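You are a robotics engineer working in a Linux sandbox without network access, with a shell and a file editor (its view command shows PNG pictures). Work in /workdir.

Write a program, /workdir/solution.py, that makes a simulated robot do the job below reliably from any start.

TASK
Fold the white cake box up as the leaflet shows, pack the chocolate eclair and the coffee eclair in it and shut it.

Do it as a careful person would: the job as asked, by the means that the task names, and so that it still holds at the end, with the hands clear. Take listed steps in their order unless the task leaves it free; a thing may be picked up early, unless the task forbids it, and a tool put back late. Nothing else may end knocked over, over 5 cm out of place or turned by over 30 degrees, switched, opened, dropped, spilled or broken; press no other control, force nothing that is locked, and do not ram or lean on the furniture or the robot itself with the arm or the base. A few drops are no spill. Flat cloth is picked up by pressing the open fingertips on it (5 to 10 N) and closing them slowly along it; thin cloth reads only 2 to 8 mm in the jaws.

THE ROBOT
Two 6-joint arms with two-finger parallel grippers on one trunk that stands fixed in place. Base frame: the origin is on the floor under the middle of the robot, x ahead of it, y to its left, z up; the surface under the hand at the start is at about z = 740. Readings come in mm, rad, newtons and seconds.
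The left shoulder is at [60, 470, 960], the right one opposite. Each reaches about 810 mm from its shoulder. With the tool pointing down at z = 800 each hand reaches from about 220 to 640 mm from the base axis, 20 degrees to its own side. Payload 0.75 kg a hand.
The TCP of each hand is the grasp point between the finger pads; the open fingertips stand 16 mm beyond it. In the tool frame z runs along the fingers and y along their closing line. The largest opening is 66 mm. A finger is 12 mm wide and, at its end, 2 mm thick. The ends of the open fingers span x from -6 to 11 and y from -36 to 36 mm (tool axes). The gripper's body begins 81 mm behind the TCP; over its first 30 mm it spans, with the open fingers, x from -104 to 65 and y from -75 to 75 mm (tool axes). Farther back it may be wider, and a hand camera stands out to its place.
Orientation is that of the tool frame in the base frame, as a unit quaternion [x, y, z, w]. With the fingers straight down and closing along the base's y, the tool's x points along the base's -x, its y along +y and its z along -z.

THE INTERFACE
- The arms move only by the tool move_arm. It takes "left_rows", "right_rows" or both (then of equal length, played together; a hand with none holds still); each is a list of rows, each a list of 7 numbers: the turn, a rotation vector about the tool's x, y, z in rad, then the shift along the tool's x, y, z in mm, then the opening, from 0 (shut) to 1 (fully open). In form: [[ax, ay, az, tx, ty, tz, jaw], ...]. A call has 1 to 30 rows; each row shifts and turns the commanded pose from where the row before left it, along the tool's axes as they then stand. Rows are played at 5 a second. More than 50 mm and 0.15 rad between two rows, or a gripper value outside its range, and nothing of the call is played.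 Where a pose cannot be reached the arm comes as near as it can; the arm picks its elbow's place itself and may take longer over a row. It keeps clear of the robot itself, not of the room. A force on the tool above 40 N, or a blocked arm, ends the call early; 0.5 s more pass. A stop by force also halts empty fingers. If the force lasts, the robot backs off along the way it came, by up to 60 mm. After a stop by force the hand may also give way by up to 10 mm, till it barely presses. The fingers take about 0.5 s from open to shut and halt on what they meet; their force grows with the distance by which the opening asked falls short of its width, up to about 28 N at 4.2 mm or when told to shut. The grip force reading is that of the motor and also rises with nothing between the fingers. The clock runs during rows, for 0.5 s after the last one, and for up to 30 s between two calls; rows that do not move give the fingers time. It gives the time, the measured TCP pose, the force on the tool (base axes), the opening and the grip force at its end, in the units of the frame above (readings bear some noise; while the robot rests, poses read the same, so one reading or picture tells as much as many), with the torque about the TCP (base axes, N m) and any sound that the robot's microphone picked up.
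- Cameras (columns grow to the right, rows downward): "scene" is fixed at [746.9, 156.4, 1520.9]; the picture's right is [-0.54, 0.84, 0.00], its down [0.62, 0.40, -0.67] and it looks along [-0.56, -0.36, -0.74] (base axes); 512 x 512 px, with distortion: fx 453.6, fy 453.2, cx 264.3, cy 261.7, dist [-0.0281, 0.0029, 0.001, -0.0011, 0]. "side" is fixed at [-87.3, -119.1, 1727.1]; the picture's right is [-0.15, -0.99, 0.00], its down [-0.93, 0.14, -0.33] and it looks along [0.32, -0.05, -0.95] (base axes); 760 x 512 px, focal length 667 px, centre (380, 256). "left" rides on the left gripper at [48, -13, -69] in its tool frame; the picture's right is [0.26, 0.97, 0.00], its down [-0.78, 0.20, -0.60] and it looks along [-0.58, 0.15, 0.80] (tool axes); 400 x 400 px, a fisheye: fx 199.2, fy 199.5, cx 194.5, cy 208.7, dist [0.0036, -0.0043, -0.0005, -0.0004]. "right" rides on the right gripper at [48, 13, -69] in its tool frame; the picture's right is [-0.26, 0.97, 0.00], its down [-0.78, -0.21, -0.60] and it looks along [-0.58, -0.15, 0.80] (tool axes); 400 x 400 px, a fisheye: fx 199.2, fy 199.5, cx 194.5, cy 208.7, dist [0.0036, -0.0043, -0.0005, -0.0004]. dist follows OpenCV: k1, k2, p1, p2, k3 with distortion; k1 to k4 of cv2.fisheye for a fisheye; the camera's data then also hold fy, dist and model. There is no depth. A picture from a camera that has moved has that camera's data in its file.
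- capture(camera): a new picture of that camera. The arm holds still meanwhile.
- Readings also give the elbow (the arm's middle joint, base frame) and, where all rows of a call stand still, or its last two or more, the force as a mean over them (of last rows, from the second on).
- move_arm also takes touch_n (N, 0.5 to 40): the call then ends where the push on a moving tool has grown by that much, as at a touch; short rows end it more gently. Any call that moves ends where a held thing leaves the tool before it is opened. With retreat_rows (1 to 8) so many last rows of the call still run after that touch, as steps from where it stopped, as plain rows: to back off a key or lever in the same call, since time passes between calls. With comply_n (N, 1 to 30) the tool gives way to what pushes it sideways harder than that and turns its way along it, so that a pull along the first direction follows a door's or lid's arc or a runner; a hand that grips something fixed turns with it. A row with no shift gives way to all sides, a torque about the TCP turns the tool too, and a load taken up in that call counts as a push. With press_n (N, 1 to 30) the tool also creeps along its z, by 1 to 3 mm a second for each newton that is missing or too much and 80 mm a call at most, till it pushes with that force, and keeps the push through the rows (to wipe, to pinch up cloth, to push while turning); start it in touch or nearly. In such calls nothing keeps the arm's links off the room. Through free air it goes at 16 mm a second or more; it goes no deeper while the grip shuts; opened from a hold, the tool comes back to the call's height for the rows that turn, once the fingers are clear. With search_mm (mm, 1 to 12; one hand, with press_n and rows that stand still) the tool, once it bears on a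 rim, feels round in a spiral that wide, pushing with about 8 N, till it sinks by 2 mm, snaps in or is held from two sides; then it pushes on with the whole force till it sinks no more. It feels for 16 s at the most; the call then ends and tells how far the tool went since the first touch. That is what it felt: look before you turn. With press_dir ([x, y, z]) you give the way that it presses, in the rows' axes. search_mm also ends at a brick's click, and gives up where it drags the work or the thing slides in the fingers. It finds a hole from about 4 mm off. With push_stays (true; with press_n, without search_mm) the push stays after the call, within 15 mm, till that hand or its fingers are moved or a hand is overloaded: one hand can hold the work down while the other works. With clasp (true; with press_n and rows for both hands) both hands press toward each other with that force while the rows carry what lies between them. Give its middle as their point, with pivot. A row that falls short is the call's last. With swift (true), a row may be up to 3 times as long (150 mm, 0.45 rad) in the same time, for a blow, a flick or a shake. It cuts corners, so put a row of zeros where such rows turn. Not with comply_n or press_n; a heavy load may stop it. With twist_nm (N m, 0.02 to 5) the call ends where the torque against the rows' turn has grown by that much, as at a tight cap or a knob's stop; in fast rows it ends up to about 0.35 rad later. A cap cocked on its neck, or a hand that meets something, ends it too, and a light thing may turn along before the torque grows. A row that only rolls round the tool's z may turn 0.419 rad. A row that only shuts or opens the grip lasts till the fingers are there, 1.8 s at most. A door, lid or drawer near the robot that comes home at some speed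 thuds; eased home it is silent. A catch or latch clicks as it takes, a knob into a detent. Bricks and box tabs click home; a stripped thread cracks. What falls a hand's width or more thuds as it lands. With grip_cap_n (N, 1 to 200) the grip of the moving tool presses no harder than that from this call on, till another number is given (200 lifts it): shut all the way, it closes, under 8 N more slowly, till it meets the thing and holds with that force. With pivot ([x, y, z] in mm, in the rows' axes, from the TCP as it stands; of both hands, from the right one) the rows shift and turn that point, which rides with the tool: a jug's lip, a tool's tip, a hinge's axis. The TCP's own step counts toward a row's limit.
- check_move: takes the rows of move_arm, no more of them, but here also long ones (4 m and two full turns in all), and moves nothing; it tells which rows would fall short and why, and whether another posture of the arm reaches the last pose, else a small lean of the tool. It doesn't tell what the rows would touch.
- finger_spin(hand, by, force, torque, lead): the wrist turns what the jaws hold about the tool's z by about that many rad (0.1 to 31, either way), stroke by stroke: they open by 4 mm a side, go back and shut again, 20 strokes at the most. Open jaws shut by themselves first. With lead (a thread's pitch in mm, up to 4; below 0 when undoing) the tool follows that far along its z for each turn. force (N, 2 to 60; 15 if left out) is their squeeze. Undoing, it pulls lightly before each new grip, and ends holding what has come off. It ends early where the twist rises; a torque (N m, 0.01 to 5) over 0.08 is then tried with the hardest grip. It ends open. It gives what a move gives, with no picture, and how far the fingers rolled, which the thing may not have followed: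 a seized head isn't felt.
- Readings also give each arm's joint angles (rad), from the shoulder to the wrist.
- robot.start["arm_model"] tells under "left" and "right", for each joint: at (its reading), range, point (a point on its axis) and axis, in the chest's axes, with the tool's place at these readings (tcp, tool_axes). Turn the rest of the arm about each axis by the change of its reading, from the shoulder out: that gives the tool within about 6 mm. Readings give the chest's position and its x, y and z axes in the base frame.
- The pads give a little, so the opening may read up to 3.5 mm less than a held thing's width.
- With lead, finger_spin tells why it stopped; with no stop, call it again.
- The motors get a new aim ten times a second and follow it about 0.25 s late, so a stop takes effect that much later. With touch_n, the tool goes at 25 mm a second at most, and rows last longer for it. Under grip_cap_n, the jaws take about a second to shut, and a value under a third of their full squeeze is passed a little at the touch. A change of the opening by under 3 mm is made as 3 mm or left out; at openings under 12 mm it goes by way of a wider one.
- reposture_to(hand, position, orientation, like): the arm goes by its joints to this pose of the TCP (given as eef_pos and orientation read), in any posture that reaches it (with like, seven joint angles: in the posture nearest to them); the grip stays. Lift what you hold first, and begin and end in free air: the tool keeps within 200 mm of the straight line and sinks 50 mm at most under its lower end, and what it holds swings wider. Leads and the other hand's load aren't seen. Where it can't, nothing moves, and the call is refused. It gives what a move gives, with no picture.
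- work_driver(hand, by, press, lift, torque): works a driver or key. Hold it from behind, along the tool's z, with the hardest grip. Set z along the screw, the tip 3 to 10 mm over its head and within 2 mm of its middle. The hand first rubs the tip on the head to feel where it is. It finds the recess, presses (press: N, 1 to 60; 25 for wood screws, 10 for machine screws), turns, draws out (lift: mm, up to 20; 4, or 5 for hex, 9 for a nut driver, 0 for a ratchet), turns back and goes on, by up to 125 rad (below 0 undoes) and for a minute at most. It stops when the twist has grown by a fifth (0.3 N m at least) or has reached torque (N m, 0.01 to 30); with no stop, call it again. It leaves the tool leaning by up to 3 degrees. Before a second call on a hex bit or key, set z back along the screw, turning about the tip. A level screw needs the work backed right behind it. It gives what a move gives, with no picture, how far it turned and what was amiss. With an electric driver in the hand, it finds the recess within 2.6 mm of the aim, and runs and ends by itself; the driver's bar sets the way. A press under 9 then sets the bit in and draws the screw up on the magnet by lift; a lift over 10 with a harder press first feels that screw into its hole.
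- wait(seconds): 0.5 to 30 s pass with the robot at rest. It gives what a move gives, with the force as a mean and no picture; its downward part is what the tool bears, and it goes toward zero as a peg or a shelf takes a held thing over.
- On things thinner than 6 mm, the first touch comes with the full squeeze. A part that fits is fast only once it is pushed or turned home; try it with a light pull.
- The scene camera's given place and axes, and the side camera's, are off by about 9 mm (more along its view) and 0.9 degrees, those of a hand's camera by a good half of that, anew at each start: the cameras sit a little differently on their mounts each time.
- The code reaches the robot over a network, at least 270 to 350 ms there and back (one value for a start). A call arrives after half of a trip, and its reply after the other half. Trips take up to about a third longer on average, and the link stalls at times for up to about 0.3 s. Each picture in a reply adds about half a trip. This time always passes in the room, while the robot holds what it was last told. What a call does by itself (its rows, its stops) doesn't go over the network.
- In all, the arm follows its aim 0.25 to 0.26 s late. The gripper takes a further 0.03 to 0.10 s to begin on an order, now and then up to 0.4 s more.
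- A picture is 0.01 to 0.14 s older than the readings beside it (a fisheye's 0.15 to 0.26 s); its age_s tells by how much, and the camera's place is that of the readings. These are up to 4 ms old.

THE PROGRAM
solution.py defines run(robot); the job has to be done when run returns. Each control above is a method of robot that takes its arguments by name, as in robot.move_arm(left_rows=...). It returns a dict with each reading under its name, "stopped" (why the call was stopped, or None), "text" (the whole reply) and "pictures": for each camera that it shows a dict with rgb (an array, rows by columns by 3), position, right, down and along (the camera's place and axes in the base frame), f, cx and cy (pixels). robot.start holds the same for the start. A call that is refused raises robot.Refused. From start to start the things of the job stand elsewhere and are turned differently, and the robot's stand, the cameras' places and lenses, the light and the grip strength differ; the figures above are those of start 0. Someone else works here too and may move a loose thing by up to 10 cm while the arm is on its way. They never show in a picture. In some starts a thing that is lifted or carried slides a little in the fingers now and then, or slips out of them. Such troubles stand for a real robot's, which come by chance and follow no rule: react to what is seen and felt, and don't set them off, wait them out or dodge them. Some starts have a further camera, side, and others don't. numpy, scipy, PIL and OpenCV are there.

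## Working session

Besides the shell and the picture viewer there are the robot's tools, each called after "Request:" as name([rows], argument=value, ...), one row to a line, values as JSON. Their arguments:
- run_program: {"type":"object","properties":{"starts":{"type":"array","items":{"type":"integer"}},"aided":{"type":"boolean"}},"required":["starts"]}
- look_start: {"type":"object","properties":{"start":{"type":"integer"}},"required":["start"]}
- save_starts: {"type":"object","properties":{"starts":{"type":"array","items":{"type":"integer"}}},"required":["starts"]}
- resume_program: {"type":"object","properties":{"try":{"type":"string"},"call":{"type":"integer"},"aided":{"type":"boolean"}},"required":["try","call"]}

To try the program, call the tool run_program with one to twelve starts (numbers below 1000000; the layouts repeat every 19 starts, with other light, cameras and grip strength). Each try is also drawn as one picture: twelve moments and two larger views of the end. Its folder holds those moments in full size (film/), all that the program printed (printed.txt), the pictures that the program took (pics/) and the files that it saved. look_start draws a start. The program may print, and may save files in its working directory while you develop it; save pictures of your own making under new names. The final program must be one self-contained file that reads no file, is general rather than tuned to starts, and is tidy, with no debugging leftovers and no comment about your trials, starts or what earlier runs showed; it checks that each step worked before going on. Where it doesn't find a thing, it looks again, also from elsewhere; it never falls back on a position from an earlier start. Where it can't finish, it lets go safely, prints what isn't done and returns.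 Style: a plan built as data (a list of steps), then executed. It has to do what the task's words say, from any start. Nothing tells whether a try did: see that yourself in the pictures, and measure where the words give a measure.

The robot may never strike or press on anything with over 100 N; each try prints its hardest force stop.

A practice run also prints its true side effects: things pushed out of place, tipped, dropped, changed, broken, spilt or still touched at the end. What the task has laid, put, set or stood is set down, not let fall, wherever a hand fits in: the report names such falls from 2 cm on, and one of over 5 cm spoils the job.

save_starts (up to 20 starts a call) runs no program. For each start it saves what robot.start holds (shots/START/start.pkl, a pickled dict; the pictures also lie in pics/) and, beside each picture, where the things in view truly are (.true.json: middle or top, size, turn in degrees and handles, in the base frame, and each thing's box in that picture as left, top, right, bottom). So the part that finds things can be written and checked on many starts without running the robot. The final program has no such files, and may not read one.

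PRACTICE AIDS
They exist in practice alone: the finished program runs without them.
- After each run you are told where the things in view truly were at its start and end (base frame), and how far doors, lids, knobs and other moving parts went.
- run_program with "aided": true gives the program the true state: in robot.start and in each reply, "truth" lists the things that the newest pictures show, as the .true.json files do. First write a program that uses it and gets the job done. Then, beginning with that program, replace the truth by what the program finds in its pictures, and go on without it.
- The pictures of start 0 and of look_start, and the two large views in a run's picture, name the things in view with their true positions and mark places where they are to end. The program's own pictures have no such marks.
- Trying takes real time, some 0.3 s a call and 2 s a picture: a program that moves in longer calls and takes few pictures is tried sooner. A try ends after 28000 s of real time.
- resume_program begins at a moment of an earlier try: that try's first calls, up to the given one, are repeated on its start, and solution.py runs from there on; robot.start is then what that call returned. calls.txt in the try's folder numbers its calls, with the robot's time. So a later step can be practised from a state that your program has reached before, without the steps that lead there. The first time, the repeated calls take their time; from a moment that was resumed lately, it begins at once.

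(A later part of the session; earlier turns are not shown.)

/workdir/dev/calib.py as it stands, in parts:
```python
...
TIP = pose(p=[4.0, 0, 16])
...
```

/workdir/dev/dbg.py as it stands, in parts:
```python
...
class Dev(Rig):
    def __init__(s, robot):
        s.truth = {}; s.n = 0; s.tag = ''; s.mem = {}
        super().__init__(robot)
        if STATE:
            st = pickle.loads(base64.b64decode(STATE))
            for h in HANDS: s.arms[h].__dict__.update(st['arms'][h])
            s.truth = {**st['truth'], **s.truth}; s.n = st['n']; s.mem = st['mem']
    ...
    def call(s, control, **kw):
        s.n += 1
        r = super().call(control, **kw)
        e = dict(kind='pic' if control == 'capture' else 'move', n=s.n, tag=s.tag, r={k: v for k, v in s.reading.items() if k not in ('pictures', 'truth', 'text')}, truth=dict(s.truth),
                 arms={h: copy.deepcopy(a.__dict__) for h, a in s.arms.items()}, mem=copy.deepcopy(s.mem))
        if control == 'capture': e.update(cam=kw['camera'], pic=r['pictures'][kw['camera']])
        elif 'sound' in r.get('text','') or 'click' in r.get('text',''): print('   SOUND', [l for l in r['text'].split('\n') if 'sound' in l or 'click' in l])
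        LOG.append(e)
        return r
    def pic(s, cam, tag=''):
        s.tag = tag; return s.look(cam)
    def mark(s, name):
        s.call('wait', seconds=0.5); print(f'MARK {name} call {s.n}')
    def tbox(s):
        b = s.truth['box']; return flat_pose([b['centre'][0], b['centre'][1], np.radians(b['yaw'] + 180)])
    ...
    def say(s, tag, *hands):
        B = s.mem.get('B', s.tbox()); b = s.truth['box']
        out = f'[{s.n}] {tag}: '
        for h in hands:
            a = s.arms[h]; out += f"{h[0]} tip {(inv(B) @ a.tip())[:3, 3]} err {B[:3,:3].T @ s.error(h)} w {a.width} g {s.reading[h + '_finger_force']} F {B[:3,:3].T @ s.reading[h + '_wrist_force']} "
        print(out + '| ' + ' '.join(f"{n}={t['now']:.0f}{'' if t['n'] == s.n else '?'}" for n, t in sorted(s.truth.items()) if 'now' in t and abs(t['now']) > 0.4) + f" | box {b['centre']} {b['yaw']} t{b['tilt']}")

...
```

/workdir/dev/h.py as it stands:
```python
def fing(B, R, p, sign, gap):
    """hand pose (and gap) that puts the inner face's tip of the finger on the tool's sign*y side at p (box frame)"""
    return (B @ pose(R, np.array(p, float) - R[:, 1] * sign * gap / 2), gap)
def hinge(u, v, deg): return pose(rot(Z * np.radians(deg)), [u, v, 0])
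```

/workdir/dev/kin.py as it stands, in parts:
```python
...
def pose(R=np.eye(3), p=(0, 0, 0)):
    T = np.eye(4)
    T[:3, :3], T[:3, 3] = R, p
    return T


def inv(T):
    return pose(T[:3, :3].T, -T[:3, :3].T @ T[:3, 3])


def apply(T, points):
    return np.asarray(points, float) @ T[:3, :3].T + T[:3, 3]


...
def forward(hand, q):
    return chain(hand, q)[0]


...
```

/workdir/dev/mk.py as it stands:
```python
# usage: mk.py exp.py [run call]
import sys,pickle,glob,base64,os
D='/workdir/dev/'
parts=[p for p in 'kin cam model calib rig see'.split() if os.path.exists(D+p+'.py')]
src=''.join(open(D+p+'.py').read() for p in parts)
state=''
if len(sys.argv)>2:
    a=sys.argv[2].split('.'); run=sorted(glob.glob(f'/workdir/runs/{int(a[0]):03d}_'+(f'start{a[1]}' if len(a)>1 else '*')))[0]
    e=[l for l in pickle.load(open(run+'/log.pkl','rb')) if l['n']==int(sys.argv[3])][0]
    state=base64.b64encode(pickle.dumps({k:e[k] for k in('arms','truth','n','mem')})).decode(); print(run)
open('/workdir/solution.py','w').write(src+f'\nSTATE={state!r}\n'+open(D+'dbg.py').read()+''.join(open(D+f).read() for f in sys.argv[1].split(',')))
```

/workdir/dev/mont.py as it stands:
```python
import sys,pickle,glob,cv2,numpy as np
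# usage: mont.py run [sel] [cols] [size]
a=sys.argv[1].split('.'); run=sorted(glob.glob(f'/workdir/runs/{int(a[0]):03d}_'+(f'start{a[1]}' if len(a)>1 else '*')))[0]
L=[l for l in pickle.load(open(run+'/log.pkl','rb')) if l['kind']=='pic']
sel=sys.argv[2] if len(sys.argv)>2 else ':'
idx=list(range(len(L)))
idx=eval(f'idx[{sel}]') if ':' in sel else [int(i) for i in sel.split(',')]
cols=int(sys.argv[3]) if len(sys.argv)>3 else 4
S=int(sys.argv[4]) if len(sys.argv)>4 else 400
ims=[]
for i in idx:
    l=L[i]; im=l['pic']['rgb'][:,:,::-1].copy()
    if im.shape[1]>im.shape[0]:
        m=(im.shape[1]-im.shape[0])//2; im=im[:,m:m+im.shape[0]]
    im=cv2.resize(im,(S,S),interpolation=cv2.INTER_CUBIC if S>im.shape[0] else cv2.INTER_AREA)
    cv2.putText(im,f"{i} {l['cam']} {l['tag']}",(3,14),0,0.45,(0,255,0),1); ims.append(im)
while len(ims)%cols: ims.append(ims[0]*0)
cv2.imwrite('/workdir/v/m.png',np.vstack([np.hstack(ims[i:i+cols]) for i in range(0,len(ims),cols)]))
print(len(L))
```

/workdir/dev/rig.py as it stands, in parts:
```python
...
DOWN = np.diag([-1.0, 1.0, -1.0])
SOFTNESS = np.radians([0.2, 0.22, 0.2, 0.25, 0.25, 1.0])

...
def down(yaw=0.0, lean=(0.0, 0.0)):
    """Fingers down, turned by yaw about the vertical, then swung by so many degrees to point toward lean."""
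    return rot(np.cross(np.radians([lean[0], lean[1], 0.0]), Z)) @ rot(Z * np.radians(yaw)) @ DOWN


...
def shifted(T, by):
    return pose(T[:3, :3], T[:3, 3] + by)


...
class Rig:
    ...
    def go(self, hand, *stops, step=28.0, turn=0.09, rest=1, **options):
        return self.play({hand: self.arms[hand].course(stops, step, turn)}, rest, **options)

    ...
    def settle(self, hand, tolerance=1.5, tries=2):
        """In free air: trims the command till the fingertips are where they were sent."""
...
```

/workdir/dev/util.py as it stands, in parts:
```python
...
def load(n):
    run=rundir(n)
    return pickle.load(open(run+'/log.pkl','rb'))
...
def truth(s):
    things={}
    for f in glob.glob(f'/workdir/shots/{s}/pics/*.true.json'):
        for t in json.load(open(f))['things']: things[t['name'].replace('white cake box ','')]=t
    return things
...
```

Request:
resume_program(try="007_start13", call=20, aided=true)

```text
start 13: the program ran to its end; ended at 144 s after 41 calls; force stops 0; side effects: none; picture: runs/013_start13/film.png
truly, at the start (base frame, mm): white cake box middle [326.0, -93.0, 741.0], turned 166.0 degrees; chocolate eclair middle [421.0, 221.0, 756.0], turned -158.0 degrees; white cake box inside top [326.0, -95.0, 743.0], turned 166.0 degrees; coffee eclair middle [351.0, 193.0, 756.0], turned -158.0 degrees; white cake box back wall middle [299.0, -201.0, 741.0], turned to -0.0 degrees (shut 90.0, open 0.0); white cake box left side middle [429.0, -119.0, 741.0], turned to 0.0 degrees (shut 90.0, open 0.0); white cake box right side middle [223.0, -67.0, 741.0], turned to 0.0 degrees (shut 90.0, open 0.0); white cake box front wall middle [353.0, 15.0, 741.0], turned to -0.0 degrees (shut 90.0, open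 0.0); white cake box left back ear middle [402.0, -226.0, 741.0], turned to 0.0 degrees (shut 90.0, open 0.0); white cake box right back ear middle [197.0, -175.0, 741.0], turned to 0.0 degrees (shut 90.0, open 0.0); white cake box wall top middle [360.0, 42.0, 741.0], turned to -0.0 degrees (shut 90.0, open 0.0); white cake box left front ear middle [456.0, -10.0, 741.0], turned to -0.0 degrees (shut 90.0, open 0.0); small baking tray middle [386.0, 207.0, 745.0], turned -158.0 degrees; white cake box right front ear middle [251.0, 42.0, 741.0], turned to -0.0 degrees (shut 90.0, open 0.0); white cake box inner wall middle [367.0, 69.0, 741.0], turned to 0.0 degrees (shut 90.0, open 0.0); white cake box lid middle [274.0, -304.0, 741.0], turned to 0.0 degrees (shut 90.0, open 0.0)
truly, at the end (base frame, mm): white cake box middle [306.0, -92.0, 742.0], turned 165.0 degrees; chocolate eclair middle [421.0, 221.0, 756.0], turned -158.0 degrees; white cake box inside top [305.0, -94.0, 743.0], turned 165.0 degrees; coffee eclair middle [351.0, 193.0, 756.0], turned -158.0 degrees; white cake box left side middle [406.0, -119.0, 752.0], turned to 25.6 degrees (shut 90.0, open 0.0); white cake box left front ear middle [435.0, -11.0, 752.0], turned to -0.0 degrees (shut 90.0, open 0.0); white cake box inner wall middle [349.0, 69.0, 742.0], turned to -0.0 degrees (shut 90.0, open 0.0); white cake box wall top middle [342.0, 42.0, 742.0], turned to -0.0 degrees (shut 90.0, open 0.0); white cake box front wall middle [335.0, 15.0, 742.0], turned to 0.0 degrees (shut 90.0, open 0.0); small baking tray middle [386.0, 207.0, 745.0], turned -158.0 degrees; white cake box left back ear middle [376.0, -226.0, 752.0], turned to 0.2 degrees (shut 90.0, open 0.0); white cake box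 back wall middle [276.0, -199.0, 742.0], turned to -0.1 degrees (shut 90.0, open 0.0); white cake box right front ear middle [233.0, 44.0, 742.0], turned to 0.1 degrees (shut 90.0, open 0.0); cake box leaflet middle [626.0, -170.0, 873.0], turned -97.0 degrees; white cake box right side middle [203.0, -64.0, 742.0], turned to 0.1 degrees (shut 90.0, open 0.0); white cake box left lid wing middle [340.0, -330.0, 742.0], turned to 0.1 degrees (shut 90.0, open 0.0)
truly, parts that move: white cake box back wall turns from 90 (shut) to 0 (open) degrees: -0 at the start, -0.1 to 0.1 on the way, -0.1 at the end; white cake box left side turns from 90 (shut) to 0 (open) degrees: 0 at the start, 0 to 56.5 on the way, 25.6 at the end; white cake box right side turns from 90 (shut) to 0 (open) degrees: 0 at the start, 0 to 0.1 on the way, 0.1 at the end; white cake box front wall turns from 90 (shut) to 0 (open) degrees: -0 at the start, -0 to 0.1 on the way, 0 at the end; white cake box left back ear turns from 90 (shut) to 0 (open) degrees: 0 at the start, 0 to 0.2 on the way, 0.2 at the end; white cake box right back ear turns from 90 (shut) to 0 (open) degrees: 0 at the start, 0 to 0.2 on the way, 0.2 at the end; white cake box wall top turns from 90 (shut) to 0 (open) degrees: -0 at the start, -0 to -0 on the way, -0 at the end; white cake box left front ear turns from 90 (shut) to 0 (open) degrees: -0 at the start, -0 to -0 on the way, -0 at the end
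 -93.0, 741.0] 166.0 t0
[28] cap: r tip [102.3   1.2   0.3] err [ 1.8  1.2 -1.8] w 59.5 g 5.5 F [ 8.5 13.3  8.6] |  | box [327.0, -93.0, 741.0] 166.0 t0
[30] 32: r tip [89.7  1.3 12.6] err [-2.7  1.3 -2.9] w 39.8 g 0.0 F [-1.3 -0.3 16.9] |  | box [329.0, -94.0, 741.0] 166.0 t0
[32] back: r tip [105.8   1.6   0.2] err [ 0.4  1.6 -1.7] w 65.9 g 0.0 F [ -7.4 -11.9  22.9] |  | box [328.0, -94.0, 741.0] 166.0 t0
[33] cap: r tip [104.4   0.5  -0.3] err [ 3.9  0.5 -2.3] w 59.4 g 7.9 F [ 7.5  9.  10.1] |  | box [329.0, -94.0, 741.0] 165.0 t0
[35] 32: r tip [91.7  1.1 13.2] err [-0.7  1.1 -2.3] w 40.6 g 0.0 F [ 0.8  2.7 15.4] | far side=3 | box [330.0, -94.0, 741.0] 165.0 t0
[37] back: r tip [107.    0.2  -0.3] err [ 1.5  0.2 -2.2] w 65.9 g 0.1 F [ -6.4 -12.4  23.1] | far side=3 | box [328.0, -95.0, 741.0] 165.0 t0
[38] cap: r tip [105.3  -0.7   0.3] err [ 4.8 -0.7 -1.8] w 58.0 g 5.7 F [ 1.1 -2.3  8.3] | far side=3 | box [329.0, -95.0, 741.0] 165.0 t0
[40] 32: r tip [98.2 -0.2 16.8] err [ 5.8 -0.2  1.3] w 54.0 g 4.5 F [ 0.7  3.4 20.8] | far side=45 | box [329.0, -95.0, 741.0] 165.0 t0
[42] back: r tip [108.6  -0.4  -0.1] err [ 3.1 -0.4 -1.9] w 65.9 g 0.0 F [-3.8 -7.9 19.5] | far side=19 | box [329.0, -95.0, 741.0] 165.0 t0
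MARK lifted call 43
[45] cap: r tip [102.2  -1.1   0.1] err [ 4.7 -1.1 -2.1] w 53.3 g 8.1 F [ 8.9 10.4  9.5] | far side=19 | box [328.0, -95.0, 741.0] 165.0 t0
[47] cap: r tip [100.9  -2.7   0.1] err [ 8.4 -2.7 -2.2] w 52.1 g 4.9 F [ 9.9 13.7  7.4] | far side=19 | box [326.0, -95.0, 741.0] 165.0 t0
[49] 30: r tip [96.  -2.3 13.5] err [ 3.5 -2.3 -1.1] w 46.5 g 4.9 F [ 0.4  1.1 14.4] | far side=56 | box [326.0, -95.0, 741.0] 165.0 t0
[51] back: r tip [103.8  -1.3   0.3] err [ 3.8 -1.3 -1.7] w 54.6 g 0.6 F [ -5.1 -12.3  22.8] | far side=22 | box [326.0, -95.0, 741.0] 165.0 t0
[53] closed: r tip [91.  -5.6  0.1] err [13.5 -5.6 -2.7] w 44.9 g 7.3 F [10.  10.1  7.4] | far side=23 | box [314.0, -94.0, 741.0] 163.0 t0
[55] 18: r tip [88.6 -5.1  8. ] err [11.3 -5.1  3.5] w 43.5 g 7.4 F [ 4.6  2.6 17.9] | far side=46 | box [314.0, -94.0, 741.0] 163.0 t0
[57] open: r tip [91.7 -3.5  1.2] err [ 4.2 -3.5 -1.8] w 44.7 g 8.5 F [ -5.6 -14.6  24.1] | far side=25 | box [314.0, -94.0, 741.0] 164.0 t0
[59] up: r tip [89.9  3.  91.9] err [2.4 3.  1.9] w 31.6 g 0.0 F [-1.1  0.  -7.4] | far side=26 | box [306.0, -92.0, 742.0] 165.0 t0
[61] later: r tip [91.2  5.1 97.4] err [3.7 5.1 7.4] w 31.6 g 0.0 F [ 3.   4.  -3.1] | far side=26 | box [306.0, -92.0, 742.0] 165.0 t0
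```

```bash
cd /workdir && cat > dev/tilt.py <<'E'
exec(open('/workdir/dev/util.py').read())
for rn,ns in (('10',(27,29,30,32,34)),('11',(27,29,31,33,35)),('12',(27,29,35,38,39,41)),('13',(27,28,31,33,36,38,39))):
    for l in load(rn):
        if l['n'] not in ns: continue
        a=l['arms']['right']; B=l['mem']['B']
        T=inv(B)@forward('right',a['q']+a['offsets'])@TIP; A=inv(B)@a['aim']
        w=a['width']
        print(rn,l['n'],'tilt %.2f aim %.2f'%(np.degrees(np.arcsin(-T[2,1])),np.degrees(np.arcsin(-A[2,1]))),'xtilt %.2f'%np.degrees(np.arcsin(T[2,0])),'in',apply(T,[0,w/2,0]),'out',apply(T,[0,-w/2,0]),w)
E
python3 dev/tilt.py; python3 dev/mont.py 13 : 4 400
```

```text
10 27 tilt -2.07 aim -1.50 xtilt 0.01 in [71.07  0.33  0.66] out [136.92   0.19  -1.72] 65.9
10 29 tilt -1.76 aim -1.50 xtilt -0.18 in [73.17  0.66  0.89] out [131.64   0.33  -0.91] 58.5
10 30 tilt -1.79 aim -1.50 xtilt -0.13 in [74.8   0.06  1.12] out [129.28  -0.25  -0.58] 54.5
10 32 tilt 1.56 aim 2.00 xtilt -0.31 in [74.87  0.42  1.73] out [129.05   0.14   3.21] 54.2
10 34 tilt 5.61 aim 6.00 xtilt -0.06 in [74.51  0.32  1.47] out [128.25   0.04   6.75] 54.0
11 27 tilt -2.46 aim -2.50 xtilt -0.05 in [73.01  0.75  1.39] out [138.45   0.66  -1.43] 65.5
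11 29 tilt -2.52 aim -2.50 xtilt -0.29 in [76.3  -0.11  1.28] out [132.34  -0.32  -1.19] 56.1
11 31 tilt 1.69 aim 2.00 xtilt -0.24 in [76.65 -0.2   0.88] out [132.53  -0.51   2.53] 55.9
11 33 tilt 5.56 aim 6.00 xtilt -0.11 in [76.41 -0.19  1.11] out [132.05  -0.5    6.52] 55.9
11 35 tilt 12.00 aim 12.00 xtilt -0.17 in [76.29 -0.19  1.55] out [130.48  -0.46  13.07] 55.4
12 27 tilt -2.84 aim -2.50 xtilt 0.53 in [70.19 -1.73  2.01] out [135.51  -1.96  -1.23] 65.4
12 29 tilt -2.45 aim -2.50 xtilt -0.05 in [76.03 -2.06  1.54] out [131.97  -2.16  -0.86] 56.0
12 35 tilt -2.14 aim -2.00 xtilt 0.07 in [74.63 -3.05  1.24] out [140.49  -2.52  -1.22] 65.9
12 38 tilt -2.20 aim -2.00 xtilt -0.13 in [75.96 -2.96  0.91] out [131.82  -3.71  -1.23] 55.9
12 39 tilt 14.82 aim 15.00 xtilt -0.09 in [75.81 -2.81  1.95] out [128.88  -3.45  15.99] 54.9
12 41 tilt 30.56 aim 30.00 xtilt 0.10 in [74.94 -2.11  2.31] out [120.75  -2.63  29.35] 53.2
13 27 tilt -2.27 aim -2.00 xtilt -0.05 in [71.77  1.09  1.03] out [137.62   0.69  -1.59] 65.9
13 28 tilt -2.09 aim -2.00 xtilt -0.39 in [72.55  1.52  1.35] out [132.     0.82  -0.82] 59.5
13 31 tilt -2.05 aim -2.00 xtilt -0.41 in [72.92  1.39  1.37] out [138.78   1.85  -0.98] 65.9
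13 33 tilt -2.24 aim -2.00 xtilt -0.35 in [74.74  0.87  0.9 ] out [134.09   0.11  -1.41] 59.4
13 36 tilt -2.11 aim -2.00 xtilt 0.02 in [74.08 -0.02  0.89] out [139.93   0.44  -1.53] 65.9
13 38 tilt -2.19 aim -2.00 xtilt -0.25 in [76.33 -0.27  1.37] out [134.28  -1.12  -0.84] 58.0
13 39 tilt 32.29 aim 32.00 xtilt -0.38 in [75.36  0.11  2.33] out [121.    -0.46  31.18] 54.0
15
```

```bash
cd /workdir && cat > dev/e8.py <<'E'
def main(g):
    B = g.mem['B']; h = 'right'; a = g.arms[h]; l = g.arms['left']
    a.push = 0 * Z
    g.go(h, shifted(a.aim, Z * 70)); g.pic('left'); B = g.tbox()
    H = B @ hinge(81.5, -45, 0); L = 49
    def look(t):
        g.pic('right', t)
        if g.truth['far side']['n'] != g.n: g.pic('left', t)
        g.say(t, h)
    R = down(90, (0, 20))
    def arc(phi, r=L - 3, s=12):
        p = np.array([r * np.cos(np.radians(phi)), 0, 1.5 + r * np.sin(np.radians(phi))])
        if phi > 90: p = np.array([(r - s) * np.cos(np.radians(phi)), 0, 1.5 + (r - s) * np.sin(np.radians(phi))])
        else: p = p + R[:, 2] * s
        return fing(H, R, p, -1, 66 if phi < 0 else 0)
    g.go(h, (H @ pose(R, [60, 0, 70]), 0))
    RL = down(-90, (0, -35))
    g.go('left', (B @ pose(RL, [-20, 70, 40]), 0)); g.go('left', B @ pose(RL, [-20, 70, 3]), step=8)
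    l.push = -15 * Z; g.go('left', l.aim, rest=3); g.say('anchor', 'left')
    # closed fingers: the outer face pushes
    def arc(phi, r):
        c, s = np.cos(np.radians(phi)), np.sin(np.radians(phi))
        k = np.clip((phi - 70) / 30, 0, 1)
        return H @ pose(R, np.array([r * c, 0, 1.5 + r * s]) + (1 - k) * (R[:, 2] * 12 + X * 7) + k * (np.array([-c, 0, -s]) * 10 + np.array([s, 0, -c]) * 3))
    g.go(h, H @ pose(R, [62, 0, 5]), step=10); look('beside')
    g.go(h, arc(19, 44), step=3); look('touch')
    last = 19
    for top in (60, 90, 120, 150, 175):
        g.go(h, *[arc(p, 44) for p in np.arange(last, top + 1, 5)], step=5); look(f'at {top}')
        if top == 60: last = 60; continue
        g.go(h, *[arc(p, 46) for p in np.arange(top, 39, -10)], arc(40, 60), step=8); look(f'after {top}')
        last = 40
        if top == 90: g.mark('m90')
E
python3 dev/mk.py h.py,e8.py 13 43
```

```text
/workdir/runs/013_start13
```

Request:
resume_program(try="013_start13", call=43, aided=true)

```text
start 13: the program ran to its end; ended at 164 s after 30 calls; force stops 0; side effects: cake box is still touched; picture: runs/014_start13/film.png
truly, at the start (base frame, mm): white cake box middle [326.0, -93.0, 741.0], turned 166.0 degrees; chocolate eclair middle [421.0, 221.0, 756.0], turned -158.0 degrees; white cake box inside top [326.0, -95.0, 743.0], turned 166.0 degrees; coffee eclair middle [351.0, 193.0, 756.0], turned -158.0 degrees; white cake box back wall middle [299.0, -201.0, 741.0], turned to -0.0 degrees (shut 90.0, open 0.0); white cake box left side middle [429.0, -119.0, 741.0], turned to 0.0 degrees (shut 90.0, open 0.0); white cake box right side middle [223.0, -67.0, 741.0], turned to 0.0 degrees (shut 90.0, open 0.0); white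 cake box front wall middle [353.0, 15.0, 741.0], turned to -0.0 degrees (shut 90.0, open 0.0); white cake box left back ear middle [402.0, -226.0, 741.0], turned to 0.0 degrees (shut 90.0, open 0.0); white cake box right back ear middle [197.0, -175.0, 741.0], turned to 0.0 degrees (shut 90.0, open 0.0); white cake box wall top middle [360.0, 42.0, 741.0], turned to -0.0 degrees (shut 90.0, open 0.0); white cake box left front ear middle [456.0, -10.0, 741.0], turned to -0.0 degrees (shut 90.0, open 0.0); small baking tray middle [386.0, 207.0, 745.0], turned -158.0 degrees; white cake box right front ear middle [251.0, 42.0, 741.0], turned to -0.0 degrees (shut 90.0, open 0.0); white cake box inner wall middle [367.0, 69.0, 741.0], turned to 0.0 degrees (shut 90.0, open 0.0); white cake box lid middle [274.0, -304.0, 741.0], turned to 0.0 degrees (shut 90.0, open 0.0)
truly, at the end (base frame, mm): white cake box middle [325.0, -100.0, 741.0], turned 162.0 degrees; chocolate eclair middle [421.0, 221.0, 756.0], turned -158.0 degrees; white cake box inside top [324.0, -102.0, 743.0], turned 162.0 degrees; coffee eclair middle [351.0, 193.0, 756.0], turned -158.0 degrees; white cake box front wall middle [359.0, 5.0, 742.0], turned to 0.1 degrees (shut 90.0, open 0.0); white cake box left side middle [425.0, -133.0, 750.0], turned to 19.0 degrees (shut 90.0, open 0.0); white cake box wall top middle [368.0, 32.0, 742.0], turned to -0.0 degrees (shut 90.0, open 0.0); white cake box right front ear middle [259.0, 39.0, 742.0], turned to 0.1 degrees (shut 90.0, open 0.0); white cake box inner wall middle [376.0, 58.0, 742.0], turned to -0.0 degrees (shut 90.0, open 0.0); white cake box left back ear middle [390.0, -238.0, 750.0], turned to 0.2 degrees (shut 90.0, open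 0.0); white cake box right side middle [224.0, -68.0, 742.0], turned to 0.1 degrees (shut 90.0, open 0.0); white cake box left front ear middle [459.0, -26.0, 749.0], turned to -0.0 degrees (shut 90.0, open 0.0); white cake box back wall middle [290.0, -206.0, 742.0], turned to 0.0 degrees (shut 90.0, open 0.0); cake box leaflet middle [626.0, -170.0, 873.0], turned -97.0 degrees; white cake box right back ear middle [190.0, -173.0, 742.0], turned to 0.2 degrees (shut 90.0, open 0.0); white cake box left lid wing middle [348.0, -340.0, 742.0], turned to 0.0 degrees (shut 90.0, open 0.0)
truly, parts that move: white cake box back wall turns from 90 (shut) to 0 (open) degrees: -0 at the start, -0.1 to 0.1 on the way, 0 at the end; white cake box left side turns from 90 (shut) to 0 (open) degrees: 0 at the start, 0 to 44.7 on the way, 19 at the end; white cake box right side turns from 90 (shut) to 0 (open) degrees: 0 at the start, 0 to 0.1 on the way, 0.1 at the end; white cake box front wall turns from 90 (shut) to 0 (open) degrees: -0 at the start, -0 to 0.1 on the way, 0.1 at the end; white cake box left back ear turns from 90 (shut) to 0 (open) degrees: 0 at the start, 0 to 0.2 on the way, 0.2 at the end; white cake box right back ear turns from 90 (shut) to 0 (open) degrees: 0 at the start, 0 to 0.2 on the way, 0.2 at the end; white cake box wall top turns from 90 (shut) to 0 (open) degrees: -0 at the start, -0 to -0 on the way, -0 at the end; white cake box left front ear turns from 90 (shut) to 0 (open) degrees: -0 at the start, -0 to -0 on the way, -0 at the end
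[49] anchor: l tip [-20.7  65.6   6.7] err [ 0.1 -2.   3.7] w 0.0 g 25.8 F [-5.4  6.4 24. ] | far side=19 | box [329.0, -98.0, 741.0] 165.0 t0
[51] beside: r tip [145.4 -45.1   7.3] err [3.  2.5 2.3] w 0.0 g 17.8 F [-4.1 -4.   4.7] | far side=19 | box [329.0, -98.0, 741.0] 165.0 t0
[53] touch: r tip [139.  -42.6   7.8] err [9.9 0.9 3.2] w 0.0 g 17.8 F [10.9  8.7 -6.5] | far side=20 | box [329.0, -98.0, 741.0] 165.0 t0
[55] at 60: r tip [124.9 -46.6  29.1] err [14.8 -3.1  1.1] w 0.0 g 17.4 F [12.4  8.4 -9. ] | far side=37 | box [327.0, -99.0, 742.0] 163.0 t0
[57] at 90: r tip [ 88.8 -42.3  37.5] err [4.  3.9 2.5] w 0.0 g 17.7 F [ 8.4 10.1 -6. ] | far side=19 | box [324.0, -100.0, 741.0] 162.0 t0
[59] after 90: r tip [139.7 -40.9  32.7] err [6.2 2.6 3.9] w 0.0 g 18.0 F [-3.5 -4.1 -3.8] | far side=19 | box [324.0, -100.0, 741.0] 162.0 t0
MARK m90 call 60
[62] at 120: r tip [ 70.3 -44.2  34.2] err [4.2 3.4 1.8] w 0.0 g 17.8 F [ 8.1 11.1 -6.4] | far side=19 | box [325.0, -100.0, 741.0] 162.0 t0
[64] after 120: r tip [137.7 -40.7  30. ] err [4.2 2.9 1.2] w 0.0 g 17.6 F [-3.4 -3.  -4.9] | far side=19 | box [325.0, -100.0, 741.0] 162.0 t0
[66] at 150: r tip [ 57.8 -43.7  23.9] err [5.3 3.8 2.8] w 0.0 g 17.8 F [2.4 2.  4.5] | far side=19 | box [325.0, -100.0, 741.0] 162.0 t0
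[68] after 150: r tip [136.4 -39.1  31.5] err [3.  4.4 2.7] w 0.0 g 18.1 F [-3.1 -3.6 -4.8] | far side=19 | box [325.0, -100.0, 741.0] 162.0 t0
[71] at 175: r tip [ 51.9 -43.5   9.6] err [5.1 4.  2.2] w 0.0 g 17.7 F [2.1 2.7 4.8] | far side=19 | box [325.0, -100.0, 741.0] 162.0 t0
[73] after 175: r tip [137.8 -40.8  30. ] err [4.3 2.8 1.2] w 0.0 g 17.8 F [-8.6 -9.1  3.2] | far side=19 | box [325.0, -100.0, 741.0] 162.0 t0
```

```bash
cd /workdir && cat > dev/e8.py <<'E'
def main(g):
    B = g.mem['B']; h = 'right'; a = g.arms[h]; l = g.arms['left']
    a.push = 0 * Z
    g.go(h, shifted(a.aim, Z * 70)); g.pic('left'); B = g.tbox()
    H = B @ hinge(81.5, -45, 0); L = 49
    def look(t):
        g.pic('right', t)
        if g.truth['far side']['n'] != g.n: g.pic('left', t)
        g.say(t, h)
    R = down(90, (-15, 20))
    g.go(h, fing(H, R, (60, 0, 70), -1, 66))
    RL = down(-90, (0, -35))
    g.go('left', (B @ pose(RL, [-20, 70, 40]), 0)); g.go('left', B @ pose(RL, [-20, 70, 5]), step=8)
    l.push = -15 * Z; g.go('left', l.aim, rest=3); g.say('anchor', 'left')
    def arc(phi, r):
        c, s = np.cos(np.radians(phi)), np.sin(np.radians(phi))
        k = np.clip((phi - 55) / 30, 0, 1)
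        return fing(H, R, np.array([r * c, 0, 1.5 + r * s]) + (1 - k) * (R[:, 2] * 14) + k * (np.array([-c, 0, -s]) * 12 + np.array([s, 0, -c]) * 2), -1, 66)
    g.go(h, fing(H, R, (57, 0, 3), -1, 66), step=10); look('beside')
    g.go(h, arc(19, 46), step=3); look('touch')
    last = 19
    for top in (60, 90, 120, 150, 175):
        g.go(h, *[arc(p, 45) for p in np.arange(last, top + 1, 5)], step=5); look(f'at {top}')
        if top == 60: last = 60; continue
        g.go(h, *[arc(p, 46) for p in np.arange(top, 39, -10)], arc(30, 60), step=8); look(f'after {top}')
        last = 30
        if top == 90: g.mark('m90')
E
python3 dev/mk.py h.py,e8.py 13 43
```

```text
/workdir/runs/013_start13
```

Request:
resume_program(try="013_start13", call=43, aided=true)

```text
start 13: the program ran to its end; ended at 163 s after 30 calls; force stops 0; side effects: cake box is still touched; picture: runs/015_start13/film.png
truly, at the start (base frame, mm): white cake box middle [326.0, -93.0, 741.0], turned 166.0 degrees; chocolate eclair middle [421.0, 221.0, 756.0], turned -158.0 degrees; white cake box inside top [326.0, -95.0, 743.0], turned 166.0 degrees; coffee eclair middle [351.0, 193.0, 756.0], turned -158.0 degrees; white cake box back wall middle [299.0, -201.0, 741.0], turned to -0.0 degrees (shut 90.0, open 0.0); white cake box left side middle [429.0, -119.0, 741.0], turned to 0.0 degrees (shut 90.0, open 0.0); white cake box right side middle [223.0, -67.0, 741.0], turned to 0.0 degrees (shut 90.0, open 0.0); white cake box front wall middle [353.0, 15.0, 741.0], turned to -0.0 degrees (shut 90.0, open 0.0); white cake box left back ear middle [402.0, -226.0, 741.0], turned to 0.0 degrees (shut 90.0, open 0.0); white cake box right back ear middle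 [197.0, -175.0, 741.0], turned to 0.0 degrees (shut 90.0, open 0.0); white cake box wall top middle [360.0, 42.0, 741.0], turned to -0.0 degrees (shut 90.0, open 0.0); white cake box left front ear middle [456.0, -10.0, 741.0], turned to -0.0 degrees (shut 90.0, open 0.0); small baking tray middle [386.0, 207.0, 745.0], turned -158.0 degrees; white cake box right front ear middle [251.0, 42.0, 741.0], turned to -0.0 degrees (shut 90.0, open 0.0); white cake box inner wall middle [367.0, 69.0, 741.0], turned to 0.0 degrees (shut 90.0, open 0.0); white cake box lid middle [274.0, -304.0, 741.0], turned to 0.0 degrees (shut 90.0, open 0.0)
truly, at the end (base frame, mm): white cake box middle [314.0, -101.0, 741.0], turned 157.0 degrees; chocolate eclair middle [421.0, 221.0, 756.0], turned -158.0 degrees; white cake box inside top [313.0, -102.0, 743.0], turned 157.0 degrees; coffee eclair middle [351.0, 193.0, 756.0], turned -158.0 degrees; white cake box left side middle [409.0, -142.0, 753.0], turned to 27.3 degrees (shut 90.0, open 0.0); white cake box front wall middle [358.0, 1.0, 742.0], turned to 0.9 degrees (shut 90.0, open 0.0); white cake box wall top middle [369.0, 27.0, 742.0], turned to -0.0 degrees (shut 90.0, open 0.0); white cake box right front ear middle [261.0, 44.0, 742.0], turned to 1.1 degrees (shut 90.0, open 0.0); white cake box inner wall middle [380.0, 52.0, 743.0], turned to -0.0 degrees (shut 90.0, open 0.0); white cake box left back ear middle [364.0, -244.0, 753.0], turned to 0.2 degrees (shut 90.0, open 0.0); white cake box right side middle [216.0, -59.0, 742.0], turned to 0.1 degrees (shut 90.0, open 0.0); white cake box left front ear middle [453.0, -39.0, 753.0], turned to -0.0 degrees (shut 90.0, open 0.0); white cake box back wall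 middle [269.0, -203.0, 742.0], turned to 0.0 degrees (shut 90.0, open 0.0); white cake box right back ear middle [172.0, -160.0, 742.0], turned to 0.2 degrees (shut 90.0, open 0.0); cake box leaflet middle [626.0, -170.0, 873.0], turned -97.0 degrees; white cake box left lid wing middle [314.0, -341.0, 742.0], turned to 0.0 degrees (shut 90.0, open 0.0)
truly, parts that move: white cake box back wall turns from 90 (shut) to 0 (open) degrees: -0 at the start, -1.4 to 0.1 on the way, 0 at the end; white cake box left side turns from 90 (shut) to 0 (open) degrees: 0 at the start, 0 to 68.5 on the way, 27.3 at the end; white cake box right side turns from 90 (shut) to 0 (open) degrees: 0 at the start, 0 to 0.1 on the way, 0.1 at the end; white cake box front wall turns from 90 (shut) to 0 (open) degrees: -0 at the start, -0 to 1.2 on the way, 0.9 at the end; white cake box left back ear turns from 90 (shut) to 0 (open) degrees: 0 at the start, 0 to 0.2 on the way, 0.2 at the end; white cake box right back ear turns from 90 (shut) to 0 (open) degrees: 0 at the start, 0 to 0.2 on the way, 0.2 at the end; white cake box wall top turns from 90 (shut) to 0 (open) degrees: -0 at the start, -0 to -0 on the way, -0 at the end; white cake box left front ear turns from 90 (shut) to 0 (open) degrees: -0 at the start, -0 to -0 on the way, -0 at the end
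[49] anchor: l tip [-22.6  65.7   5.9] err [-1.7 -1.9  0.9] w 0.0 g 24.5 F [-6.8  6.6 20.6] | far side=19 | box [329.0, -96.0, 741.0] 165.0 t0
[51] beside: r tip [108.6 -47.1  14.2] err [3.  2.  2.8] w 65.9 g 0.0 F [0.6 0.8 4.1] | far side=19 | box [329.0, -96.0, 741.0] 165.0 t0
[53] touch: r tip [ 97.2 -42.3  14.8] err [8.6 2.  2.6] w 65.9 g 0.1 F [12.4 10.5 -5.7] | far side=20 | box [329.0, -97.0, 741.0] 165.0 t0
[55] at 60: r tip [ 82.7 -46.8  35.4] err [14.5 -1.9 -0.5] w 65.9 g 0.1 F [ 11.8   8.7 -10.5] | back=-1 far side=45 front=1 lid=-0 near front ear=1 | box [325.0, -98.0, 743.0] 163.0 t1
[57] at 90: r tip [ 65.8 -52.1  43.4] err [15.2 -3.1  0.5] w 65.9 g 0.1 F [14.2  8.3 -8.4] | back=-1 far side=62 front=1 near front ear=1 | box [321.0, -99.0, 742.0] 161.0 t1
[59] after 90: r tip [100.6 -42.4  29. ] err [3.6 1.9 1.8] w 65.9 g 0.0 F [-8.9 -9.1  2.9] | far side=31 front=1 near front ear=1 | box [321.0, -99.0, 741.0] 161.0 t0
MARK m90 call 60
[62] at 120: r tip [ 53.1 -49.1  44.9] err [19.2 -0.2  5.5] w 65.9 g 0.0 F [10.   6.3 -3.8] | far side=68 front=1 near front ear=1 | box [314.0, -101.0, 741.0] 157.0 t0
[64] after 120: r tip [ 99.7 -41.8  29. ] err [2.7 2.5 1.8] w 65.9 g 0.0 F [-9.1 -9.6  2.9] | far side=36 front=1 near front ear=1 | box [313.0, -101.0, 741.0] 157.0 t0
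[66] at 150: r tip [ 26.1 -45.1  29.9] err [5.1 3.9 1.8] w 65.9 g 0.1 F [2.7 1.6 4.2] | far side=36 front=1 near front ear=1 | box [313.0, -101.0, 741.0] 157.0 t0
[68] after 150: r tip [101.3 -42.8  28.3] err [4.3 1.6 1.2] w 65.9 g 0.1 F [-9.4 -8.5  2.6] | far side=27 front=1 near front ear=1 | box [314.0, -101.0, 741.0] 157.0 t0
[71] at 175: r tip [ 20.2 -45.4  17.2] err [4.3 3.6 2.5] w 65.9 g 0.0 F [3.1 1.6 4.9] | far side=36 front=1 near front ear=1 | box [314.0, -101.0, 741.0] 157.0 t0
[73] after 175: r tip [100.5 -41.8  29.1] err [3.5 2.5 1.9] w 65.9 g 0.1 F [-8.1 -8.5  3. ] | far side=27 front=1 near front ear=1 | box [314.0, -101.0, 741.0] 157.0 t0
```

```bash
cd /workdir
sed -i 's/SOFTNESS = np.radians(\[0.2, /SOFTNESS = np.radians([0.45, /' dev/rig.py
cat >> dev/h.py <<'E'
def peek(g, tag, names, *hands):
    for cam in ('side', 'scene', 'left', 'right'):
        g.pic(cam, tag)
        if all(n in g.truth and g.truth[n]['n'] == g.n for n in names): break
    g.say(tag, *hands)
def ratchet(g, h, H, L, name, sign=1, cap=12, over=40, yaw=90):
    a = g.arms[h]
    def f(th, gap, z=3, cmd=None, off=9): return fing(H, down(yaw, (th, 0)), (-off, 0, z), 1 if yaw > 0 else -1, gap)[0], gap if cmd is None else cmd
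    look = lambda t: peek(g, t, [name], h)
    g.go(h, f(-2, 66, 80)); g.go(h, f(-2, 66, 12), step=14); g.settle(h)
    g.go(h, f(-2, 66), step=3, rest=0)
    a.push = -22 * Z
    g.go(h, a.aim, rest=3)
    w = L + 9
    for k in range(8):
        g.go(h, f(-2, w - 2, cmd=w - 16), rest=4, grip_cap_n=cap); w1 = a.width
        while a.width < w - 9 and a.width > 17:
            w = a.width; g.go(h, f(-2, max(w - 6, 10), cmd=max(w - 20, 0)), rest=3)
        w = a.width; g.say('closed', h)
        if w <= 17: break
        g.go(h, f(32, w - 9, cmd=max(w - 25, 0)), turn=0.07, rest=1); look('32')
        while a.width < w - 20 and a.width > 17 and k > 0:
            w = a.width; g.go(h, f(32, max(w - 6, 10), cmd=max(w - 20, 0)), rest=3); look('more')
        if a.width <= 17: break
        g.go(h, f(32, 66), f(-2, 66), rest=1); look('back')
    g.go(h, f(over, 9, cmd=0), rest=2, grip_cap_n=20); look('over')
    g.go(h, f(over, 50), f(0, 40), rest=2); look('open')
    a.push = 0 * Z
    g.go(h, f(0, 40, 90), rest=1); look('up')
E
cat > dev/e7.py <<'E'
def main(g):
    B = g.mem['B']; h = 'right'; a = g.arms[h]
    ratchet(g, h, B @ hinge(81.5, 0, 0), 49, 'far side')
    g.mark('far')
    ratchet(g, h, g.tbox() @ hinge(-81.5, 0, 180), 49, 'near side', yaw=-90)
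    g.mark('near')
E
python3 dev/mk.py h.py,e7.py 7 20
```

```text
/workdir/runs/007_start13
```

Request:
resume_program(try="007_start13", call=20, aided=true)

```text
start 13: the program ran to its end; ended at 177 s after 69 calls; force stops 0; side effects: none; picture: runs/016_start13/film.png
truly, at the start (base frame, mm): white cake box middle [326.0, -93.0, 741.0], turned 166.0 degrees; chocolate eclair middle [421.0, 221.0, 756.0], turned -158.0 degrees; white cake box inside top [326.0, -95.0, 743.0], turned 166.0 degrees; coffee eclair middle [351.0, 193.0, 756.0], turned -158.0 degrees; white cake box back wall middle [299.0, -201.0, 741.0], turned to -0.0 degrees (shut 90.0, open 0.0); white cake box left side middle [429.0, -119.0, 741.0], turned to 0.0 degrees (shut 90.0, open 0.0); white cake box right side middle [223.0, -67.0, 741.0], turned to 0.0 degrees (shut 90.0, open 0.0); white cake box front wall middle [353.0, 15.0, 741.0], turned to -0.0 degrees (shut 90.0, open 0.0); white cake box left back ear middle [402.0, -226.0, 741.0], turned to 0.0 degrees (shut 90.0, open 0.0); white cake box right back ear middle [197.0, -175.0, 741.0], turned to 0.0 degrees (shut 90.0, open 0.0); white cake box wall top middle [360.0, 42.0, 741.0], turned to -0.0 degrees (shut 90.0, open 0.0); white cake box left front ear middle [456.0, -10.0, 741.0], turned to -0.0 degrees (shut 90.0, open 0.0); small baking tray middle [386.0, 207.0, 745.0], turned -158.0 degrees; white cake box right front ear middle [251.0, 42.0, 741.0], turned to -0.0 degrees (shut 90.0, open 0.0); white cake box inner wall middle [367.0, 69.0, 741.0], turned to 0.0 degrees (shut 90.0, open 0.0); white cake box lid middle [274.0, -304.0, 741.0], turned to 0.0 degrees (shut 90.0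, open 0.0)
truly, at the end (base frame, mm): white cake box middle [317.0, -98.0, 741.0], turned 164.0 degrees; chocolate eclair middle [421.0, 221.0, 756.0], turned -158.0 degrees; white cake box inside top [316.0, -100.0, 743.0], turned 164.0 degrees; coffee eclair middle [351.0, 193.0, 756.0], turned -158.0 degrees; white cake box right side middle [215.0, -68.0, 742.0], turned to 0.1 degrees (shut 90.0, open 0.0); white cake box right front ear middle [247.0, 39.0, 742.0], turned to 0.4 degrees (shut 90.0, open 0.0); white cake box right back ear middle [184.0, -175.0, 742.0], turned to 0.1 degrees (shut 90.0, open 0.0); white cake box front wall middle [348.0, 8.0, 742.0], turned to 0.4 degrees (shut 90.0, open 0.0); white cake box back wall middle [285.0, -205.0, 742.0], turned to 0.0 degrees (shut 90.0, open 0.0); white cake box wall top middle [356.0, 35.0, 742.0], turned to -0.0 degrees (shut 90.0, open 0.0); white cake box left side middle [406.0, -124.0, 764.0], turned to 63.5 degrees (shut 90.0, open 0.0); white cake box inner wall middle [364.0, 62.0, 742.0], turned to -0.0 degrees (shut 90.0, open 0.0); white cake box left front ear middle [437.0, -16.0, 763.0], turned to 0.0 degrees (shut 90.0, open 0.0); white cake box left back ear middle [374.0, -231.0, 763.0], turned to 0.0 degrees (shut 90.0, open 0.0); small baking tray middle [386.0, 207.0, 745.0], turned -158.0 degrees; white cake box right lid wing middle [163.0, -283.0, 742.0], turned to -0.0 degrees (shut 90.0, open 0.0)
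truly, parts that move: white cake box back wall turns from 90 (shut) to 0 (open) degrees: -0 at the start, -0 to 0.2 on the way, 0 at the end; white cake box left side turns from 90 (shut) to 0 (open) degrees: 0 at the start, 0 to 123.2 on the way, 63.5 at the end; white cake box right side turns from 90 (shut) to 0 (open) degrees: 0 at the start, 0 to 0.1 on the way, 0.1 at the end; white cake box front wall turns from 90 (shut) to 0 (open) degrees: -0 at the start, -0 to 0.4 on the way, 0.4 at the end; white cake box left back ear turns from 90 (shut) to 0 (open) degrees: 0 at the start, 0 to 0 on the way, 0 at the end; white cake box right back ear turns from 90 (shut) to 0 (open) degrees: 0 at the start, 0 to 0.1 on the way, 0.1 at the end; white cake box wall top turns from 90 (shut) to 0 (open) degrees: -0 at the start, -0 to -0 on the way, -0 at the end; white cake box left front ear turns from 90 (shut) to 0 (open) degrees: -0 at the start, -0 to -0 on the way, 0 at the end
g 9.6 F [-0.4 -3.9 28.2] | far side=64 | box [318.0, -94.0, 741.0] 165.0 t0
[51] back: r tip [107.5  -3.5  -0.2] err [ 2.1 -3.5 -2.1] w 65.7 g 0.7 F [ -7.3 -13.9  26.5] | far side=31 | box [317.0, -94.0, 741.0] 165.0 t0
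[52] closed: r tip [93.  -4.7  1.1] err [ 1.2 -4.7 -1.3] w 39.5 g 2.2 F [ 3.3  3.2 14.1] | far side=31 | box [316.0, -94.0, 741.0] 165.0 t0
[54] 32: r tip [87.9 -4.3 11.8] err [ 2.5 -4.3  0.8] w 36.7 g 9.4 F [-3.9 -7.5 30.8] | far side=68 | box [316.0, -94.0, 741.0] 165.0 t0
[56] back: r tip [105.6  -3.   -0.5] err [ 0.2 -3.  -2.3] w 65.8 g 0.7 F [ -7.8 -14.7  25.3] | far side=34 | box [316.0, -94.0, 741.0] 165.0 t0
[57] closed: r tip [92.8 -4.7  0.6] err [ 1.5 -4.7 -1.8] w 40.9 g 0.1 F [ 4.9  7.  12.9] | far side=34 | box [316.0, -94.0, 741.0] 164.0 t0
[59] 32: r tip [84.6 -3.3 10.3] err [-1.4 -3.3 -1.1] w 32.6 g 9.7 F [-3.1 -5.6 29.3] | far side=75 | box [316.0, -94.0, 741.0] 164.0 t0
[61] back: r tip [104.9  -3.2  -0.7] err [-0.6 -3.2 -2.6] w 65.9 g 0.0 F [ -7.  -13.3  26.1] | far side=38 | box [316.0, -94.0, 741.0] 164.0 t0
[62] closed: r tip [90.1 -4.5  0.1] err [-1.8 -4.5 -2.2] w 36.0 g 1.1 F [ 2.3  4.2 16.7] | far side=38 | box [316.0, -95.0, 741.0] 164.0 t0
[64] 32: r tip [80.  -3.2  7.2] err [-3.9 -3.2 -2.9] w 19.3 g 8.0 F [-4.9 -3.7 28. ] | far side=96 | box [316.0, -95.0, 741.0] 164.0 t0
[66] back: r tip [104.9  -0.6   0. ] err [-0.6 -0.6 -1.8] w 65.9 g 0.0 F [ 0.6 -1.  24.8] | far side=49 | box [316.0, -95.0, 741.0] 164.0 t0
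[68] over: r tip [76.8 -0.3  3.4] err [ 0.8 -0.3 -2.5] w 5.7 g 14.0 F [ 0.5 -4.  21.8] | far side=123 | box [320.0, -96.0, 741.0] 164.0 t0
[70] open: r tip [95.1 -1.6  1.2] err [ 2.6 -1.6 -1.8] w 40.9 g 0.0 F [-2.9 -8.9 23.5] | far side=64 | box [319.0, -97.0, 741.0] 164.0 t0
[72] up: r tip [91.9 -1.2 91.7] err [-0.6 -1.2  1.7] w 41.2 g 0.1 F [ 2.7  4.  -6.2] | far side=64 | box [317.0, -98.0, 741.0] 164.0 t0
MARK far call 73
[82] closed: r tip [-93.4  -6.9  83.3] err [-1.1 -0.3 80.6] w 4.6 g 0.0 F [ 1.2 -3.9 -2.1] | far side=64 | box [317.0, -98.0, 741.0] 164.0 t0
[84] over: r tip [-89.   -2.4  91.4] err [-2.2  4.3 85.5] w 0.0 g 26.0 F [ -5.4 -11.7   1.1] | far side=64 | box [317.0, -98.0, 741.0] 164.0 t0
[86] open: r tip [-104.8   -2.2   90.6] err [-1.5  4.2 87.6] w 39.1 g 0.1 F [ 1.2 13.5 -2.9] | far side=64 | box [317.0, -98.0, 741.0] 164.0 t0
[88] up: r tip [-102.7    4.2  196.2] err [  0.6  10.7 106.2] w 39.1 g 0.0 F [-0.1 -0.4 -7.1] | far side=64 | box [317.0, -98.0, 741.0] 164.0 t0
MARK near call 89
```

```bash
cd /workdir && head -12 runs/016*/printed.txt
```

```text
[26] closed: r tip [101.6  -1.9   0.6] err [ 1.1 -1.9 -1.4] w 58.2 g 9.9 F [ 6.9 10.  11.6] |  | box [326.0, -94.0, 741.0] 166.0 t0
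[28] 32: r tip [98.6 -1.8 16.4] err [ 5.2 -1.8  0.3] w 49.3 g 7.7 F [ 4.5  6.9 17.7] | far side=37 | box [325.0, -94.0, 741.0] 166.0 t0
[30] back: r tip [112.1  -5.1  -0.3] err [ 6.6 -5.1 -2.1] w 65.5 g 0.1 F [-3.5 -9.9 23.8] | far side=13 | box [322.0, -94.0, 742.0] 166.0 t0
[32] closed: r tip [101.9  -5.7   0.9] err [ 9.9 -5.7 -1.4] w 45.1 g 9.4 F [ 9.6 10.7 10.9] | far side=14 | box [321.0, -94.0, 741.0] 165.0 t0
[34] 32: r tip [95.5 -5.3 13.6] err [ 7.7 -5.3  1. ] w 44.5 g 11.7 F [ 1.1 -2.7 29.3] | far side=48 | box [321.0, -94.0, 741.0] 165.0 t0
[36] back: r tip [110.3  -5.2  -0.2] err [ 4.8 -5.2 -2.1] w 65.9 g 0.1 F [ -4.9 -12.1  24.6] | far side=20 | box [320.0, -94.0, 741.0] 165.0 t0
[37] closed: r tip [97.1 -5.6  0. ] err [ 3.1 -5.6 -2.2] w 43.1 g 9.4 F [ 6.1  5.8 15.1] | far side=20 | box [319.0, -94.0, 741.0] 165.0 t0
[39] 32: r tip [92.8 -4.7 13.2] err [ 5.9 -4.7  1.2] w 42.0 g 10.3 F [-1.1 -3.3 29.4] | far side=56 | box [319.0, -94.0, 741.0] 165.0 t0
[41] back: r tip [109.6  -4.4   0.3] err [ 4.1 -4.4 -1.6] w 65.9 g 0.0 F [ -6.1 -13.9  26.4] | far side=25 | box [319.0, -94.0, 741.0] 165.0 t0
[42] closed: r tip [96.5 -4.6  0.8] err [ 3.5 -4.6 -1.5] w 42.4 g 4.0 F [ 3.5  2.5 14.4] | far side=24 | box [318.0, -94.0, 741.0] 165.0 t0
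[44] 32: r tip [91.5 -3.9 12.6] err [ 4.8 -3.9  0.7] w 40.3 g 10.0 F [ -2.9 -10.1  31.6] | far side=60 | box [318.0, -94.0, 741.0] 165.0 t0
[46] back: r tip [108.2  -3.9   0. ] err [ 2.7 -3.9 -1.8] w 65.7 g 0.1 F [ -5.8 -11.5  25.3] | far side=28 | box [318.0, -94.0, 741.0] 165.0 t0
```

```bash
cd /workdir
python3 - <<'E'
s=open('/workdir/dev/dbg.py').read()
s=s.replace('''        elif 'sound' in r.get('text','') or 'click' in r.get('text',''): print('   SOUND', [l for l in r['text'].split('\\n') if 'sound' in l or 'click' in l])
''','''        else:
            e['text'] = r.get('text', '')
            odd = [l for l in e['text'].split('\\n') if l.strip() and not l.startswith(('time_s', 'left_', 'right_', 'chest', 'truth'))]
            if odd and odd != s.odd: print('   TEXT', ' / '.join(odd)[:300])
            s.odd = odd
''').replace("s.truth = {}; s.n = 0;","s.odd = None; s.truth = {}; s.n = 0;")
open('/workdir/dev/dbg.py','w').write(s)
E
cat > dev/e8.py <<'E'
def main(g):
    B = g.mem['B']; h = 'right'; a = g.arms[h]
    H = B @ hinge(81.5, 0, 0)
    def f(th, gap, z=3, cmd=None, off=9): return fing(H, down(90, (th, 0)), (-off, 0, z), 1, gap)[0], gap if cmd is None else cmd
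    look = lambda t: peek(g, t, ['far side'], h)
    g.call('wait', seconds=25); look('held')
    g.go(h, f(40, 50), f(0, 40), rest=2); look('open')
    a.push = 0 * Z
    g.go(h, f(0, 66, 70), rest=1); look('up')
    H = g.tbox() @ hinge(81.5, 0, 0)
    g.go(h, f(20, 66, 60, off=32), f(20, 66, 3, off=32), step=10)
    a.push = -22 * Z
    g.go(h, a.aim, rest=3); look('placed')
    for th, gap in ((30, 55), (38, 45), (42, 35), (42, 25), (42, 18), (42, 12)):
        g.go(h, f(th, gap, off=32), step=3, rest=2, grip_cap_n=28); look(f'{th} {gap}')
    g.go(h, f(42, 66, off=32), f(20, 66, off=32), rest=2); look('open')
    a.push = 0 * Z
    g.go(h, f(20, 66, 90, off=32), rest=1); look('up')
E
python3 dev/mk.py h.py,e8.py 16 67; sed -n 66,69p runs/016*/calls.txt
```

```text
/workdir/runs/016_start13
66 140.1 s capture
67 143.4 s move_arm
68 143.8 s capture
69 147.4 s move_arm
```

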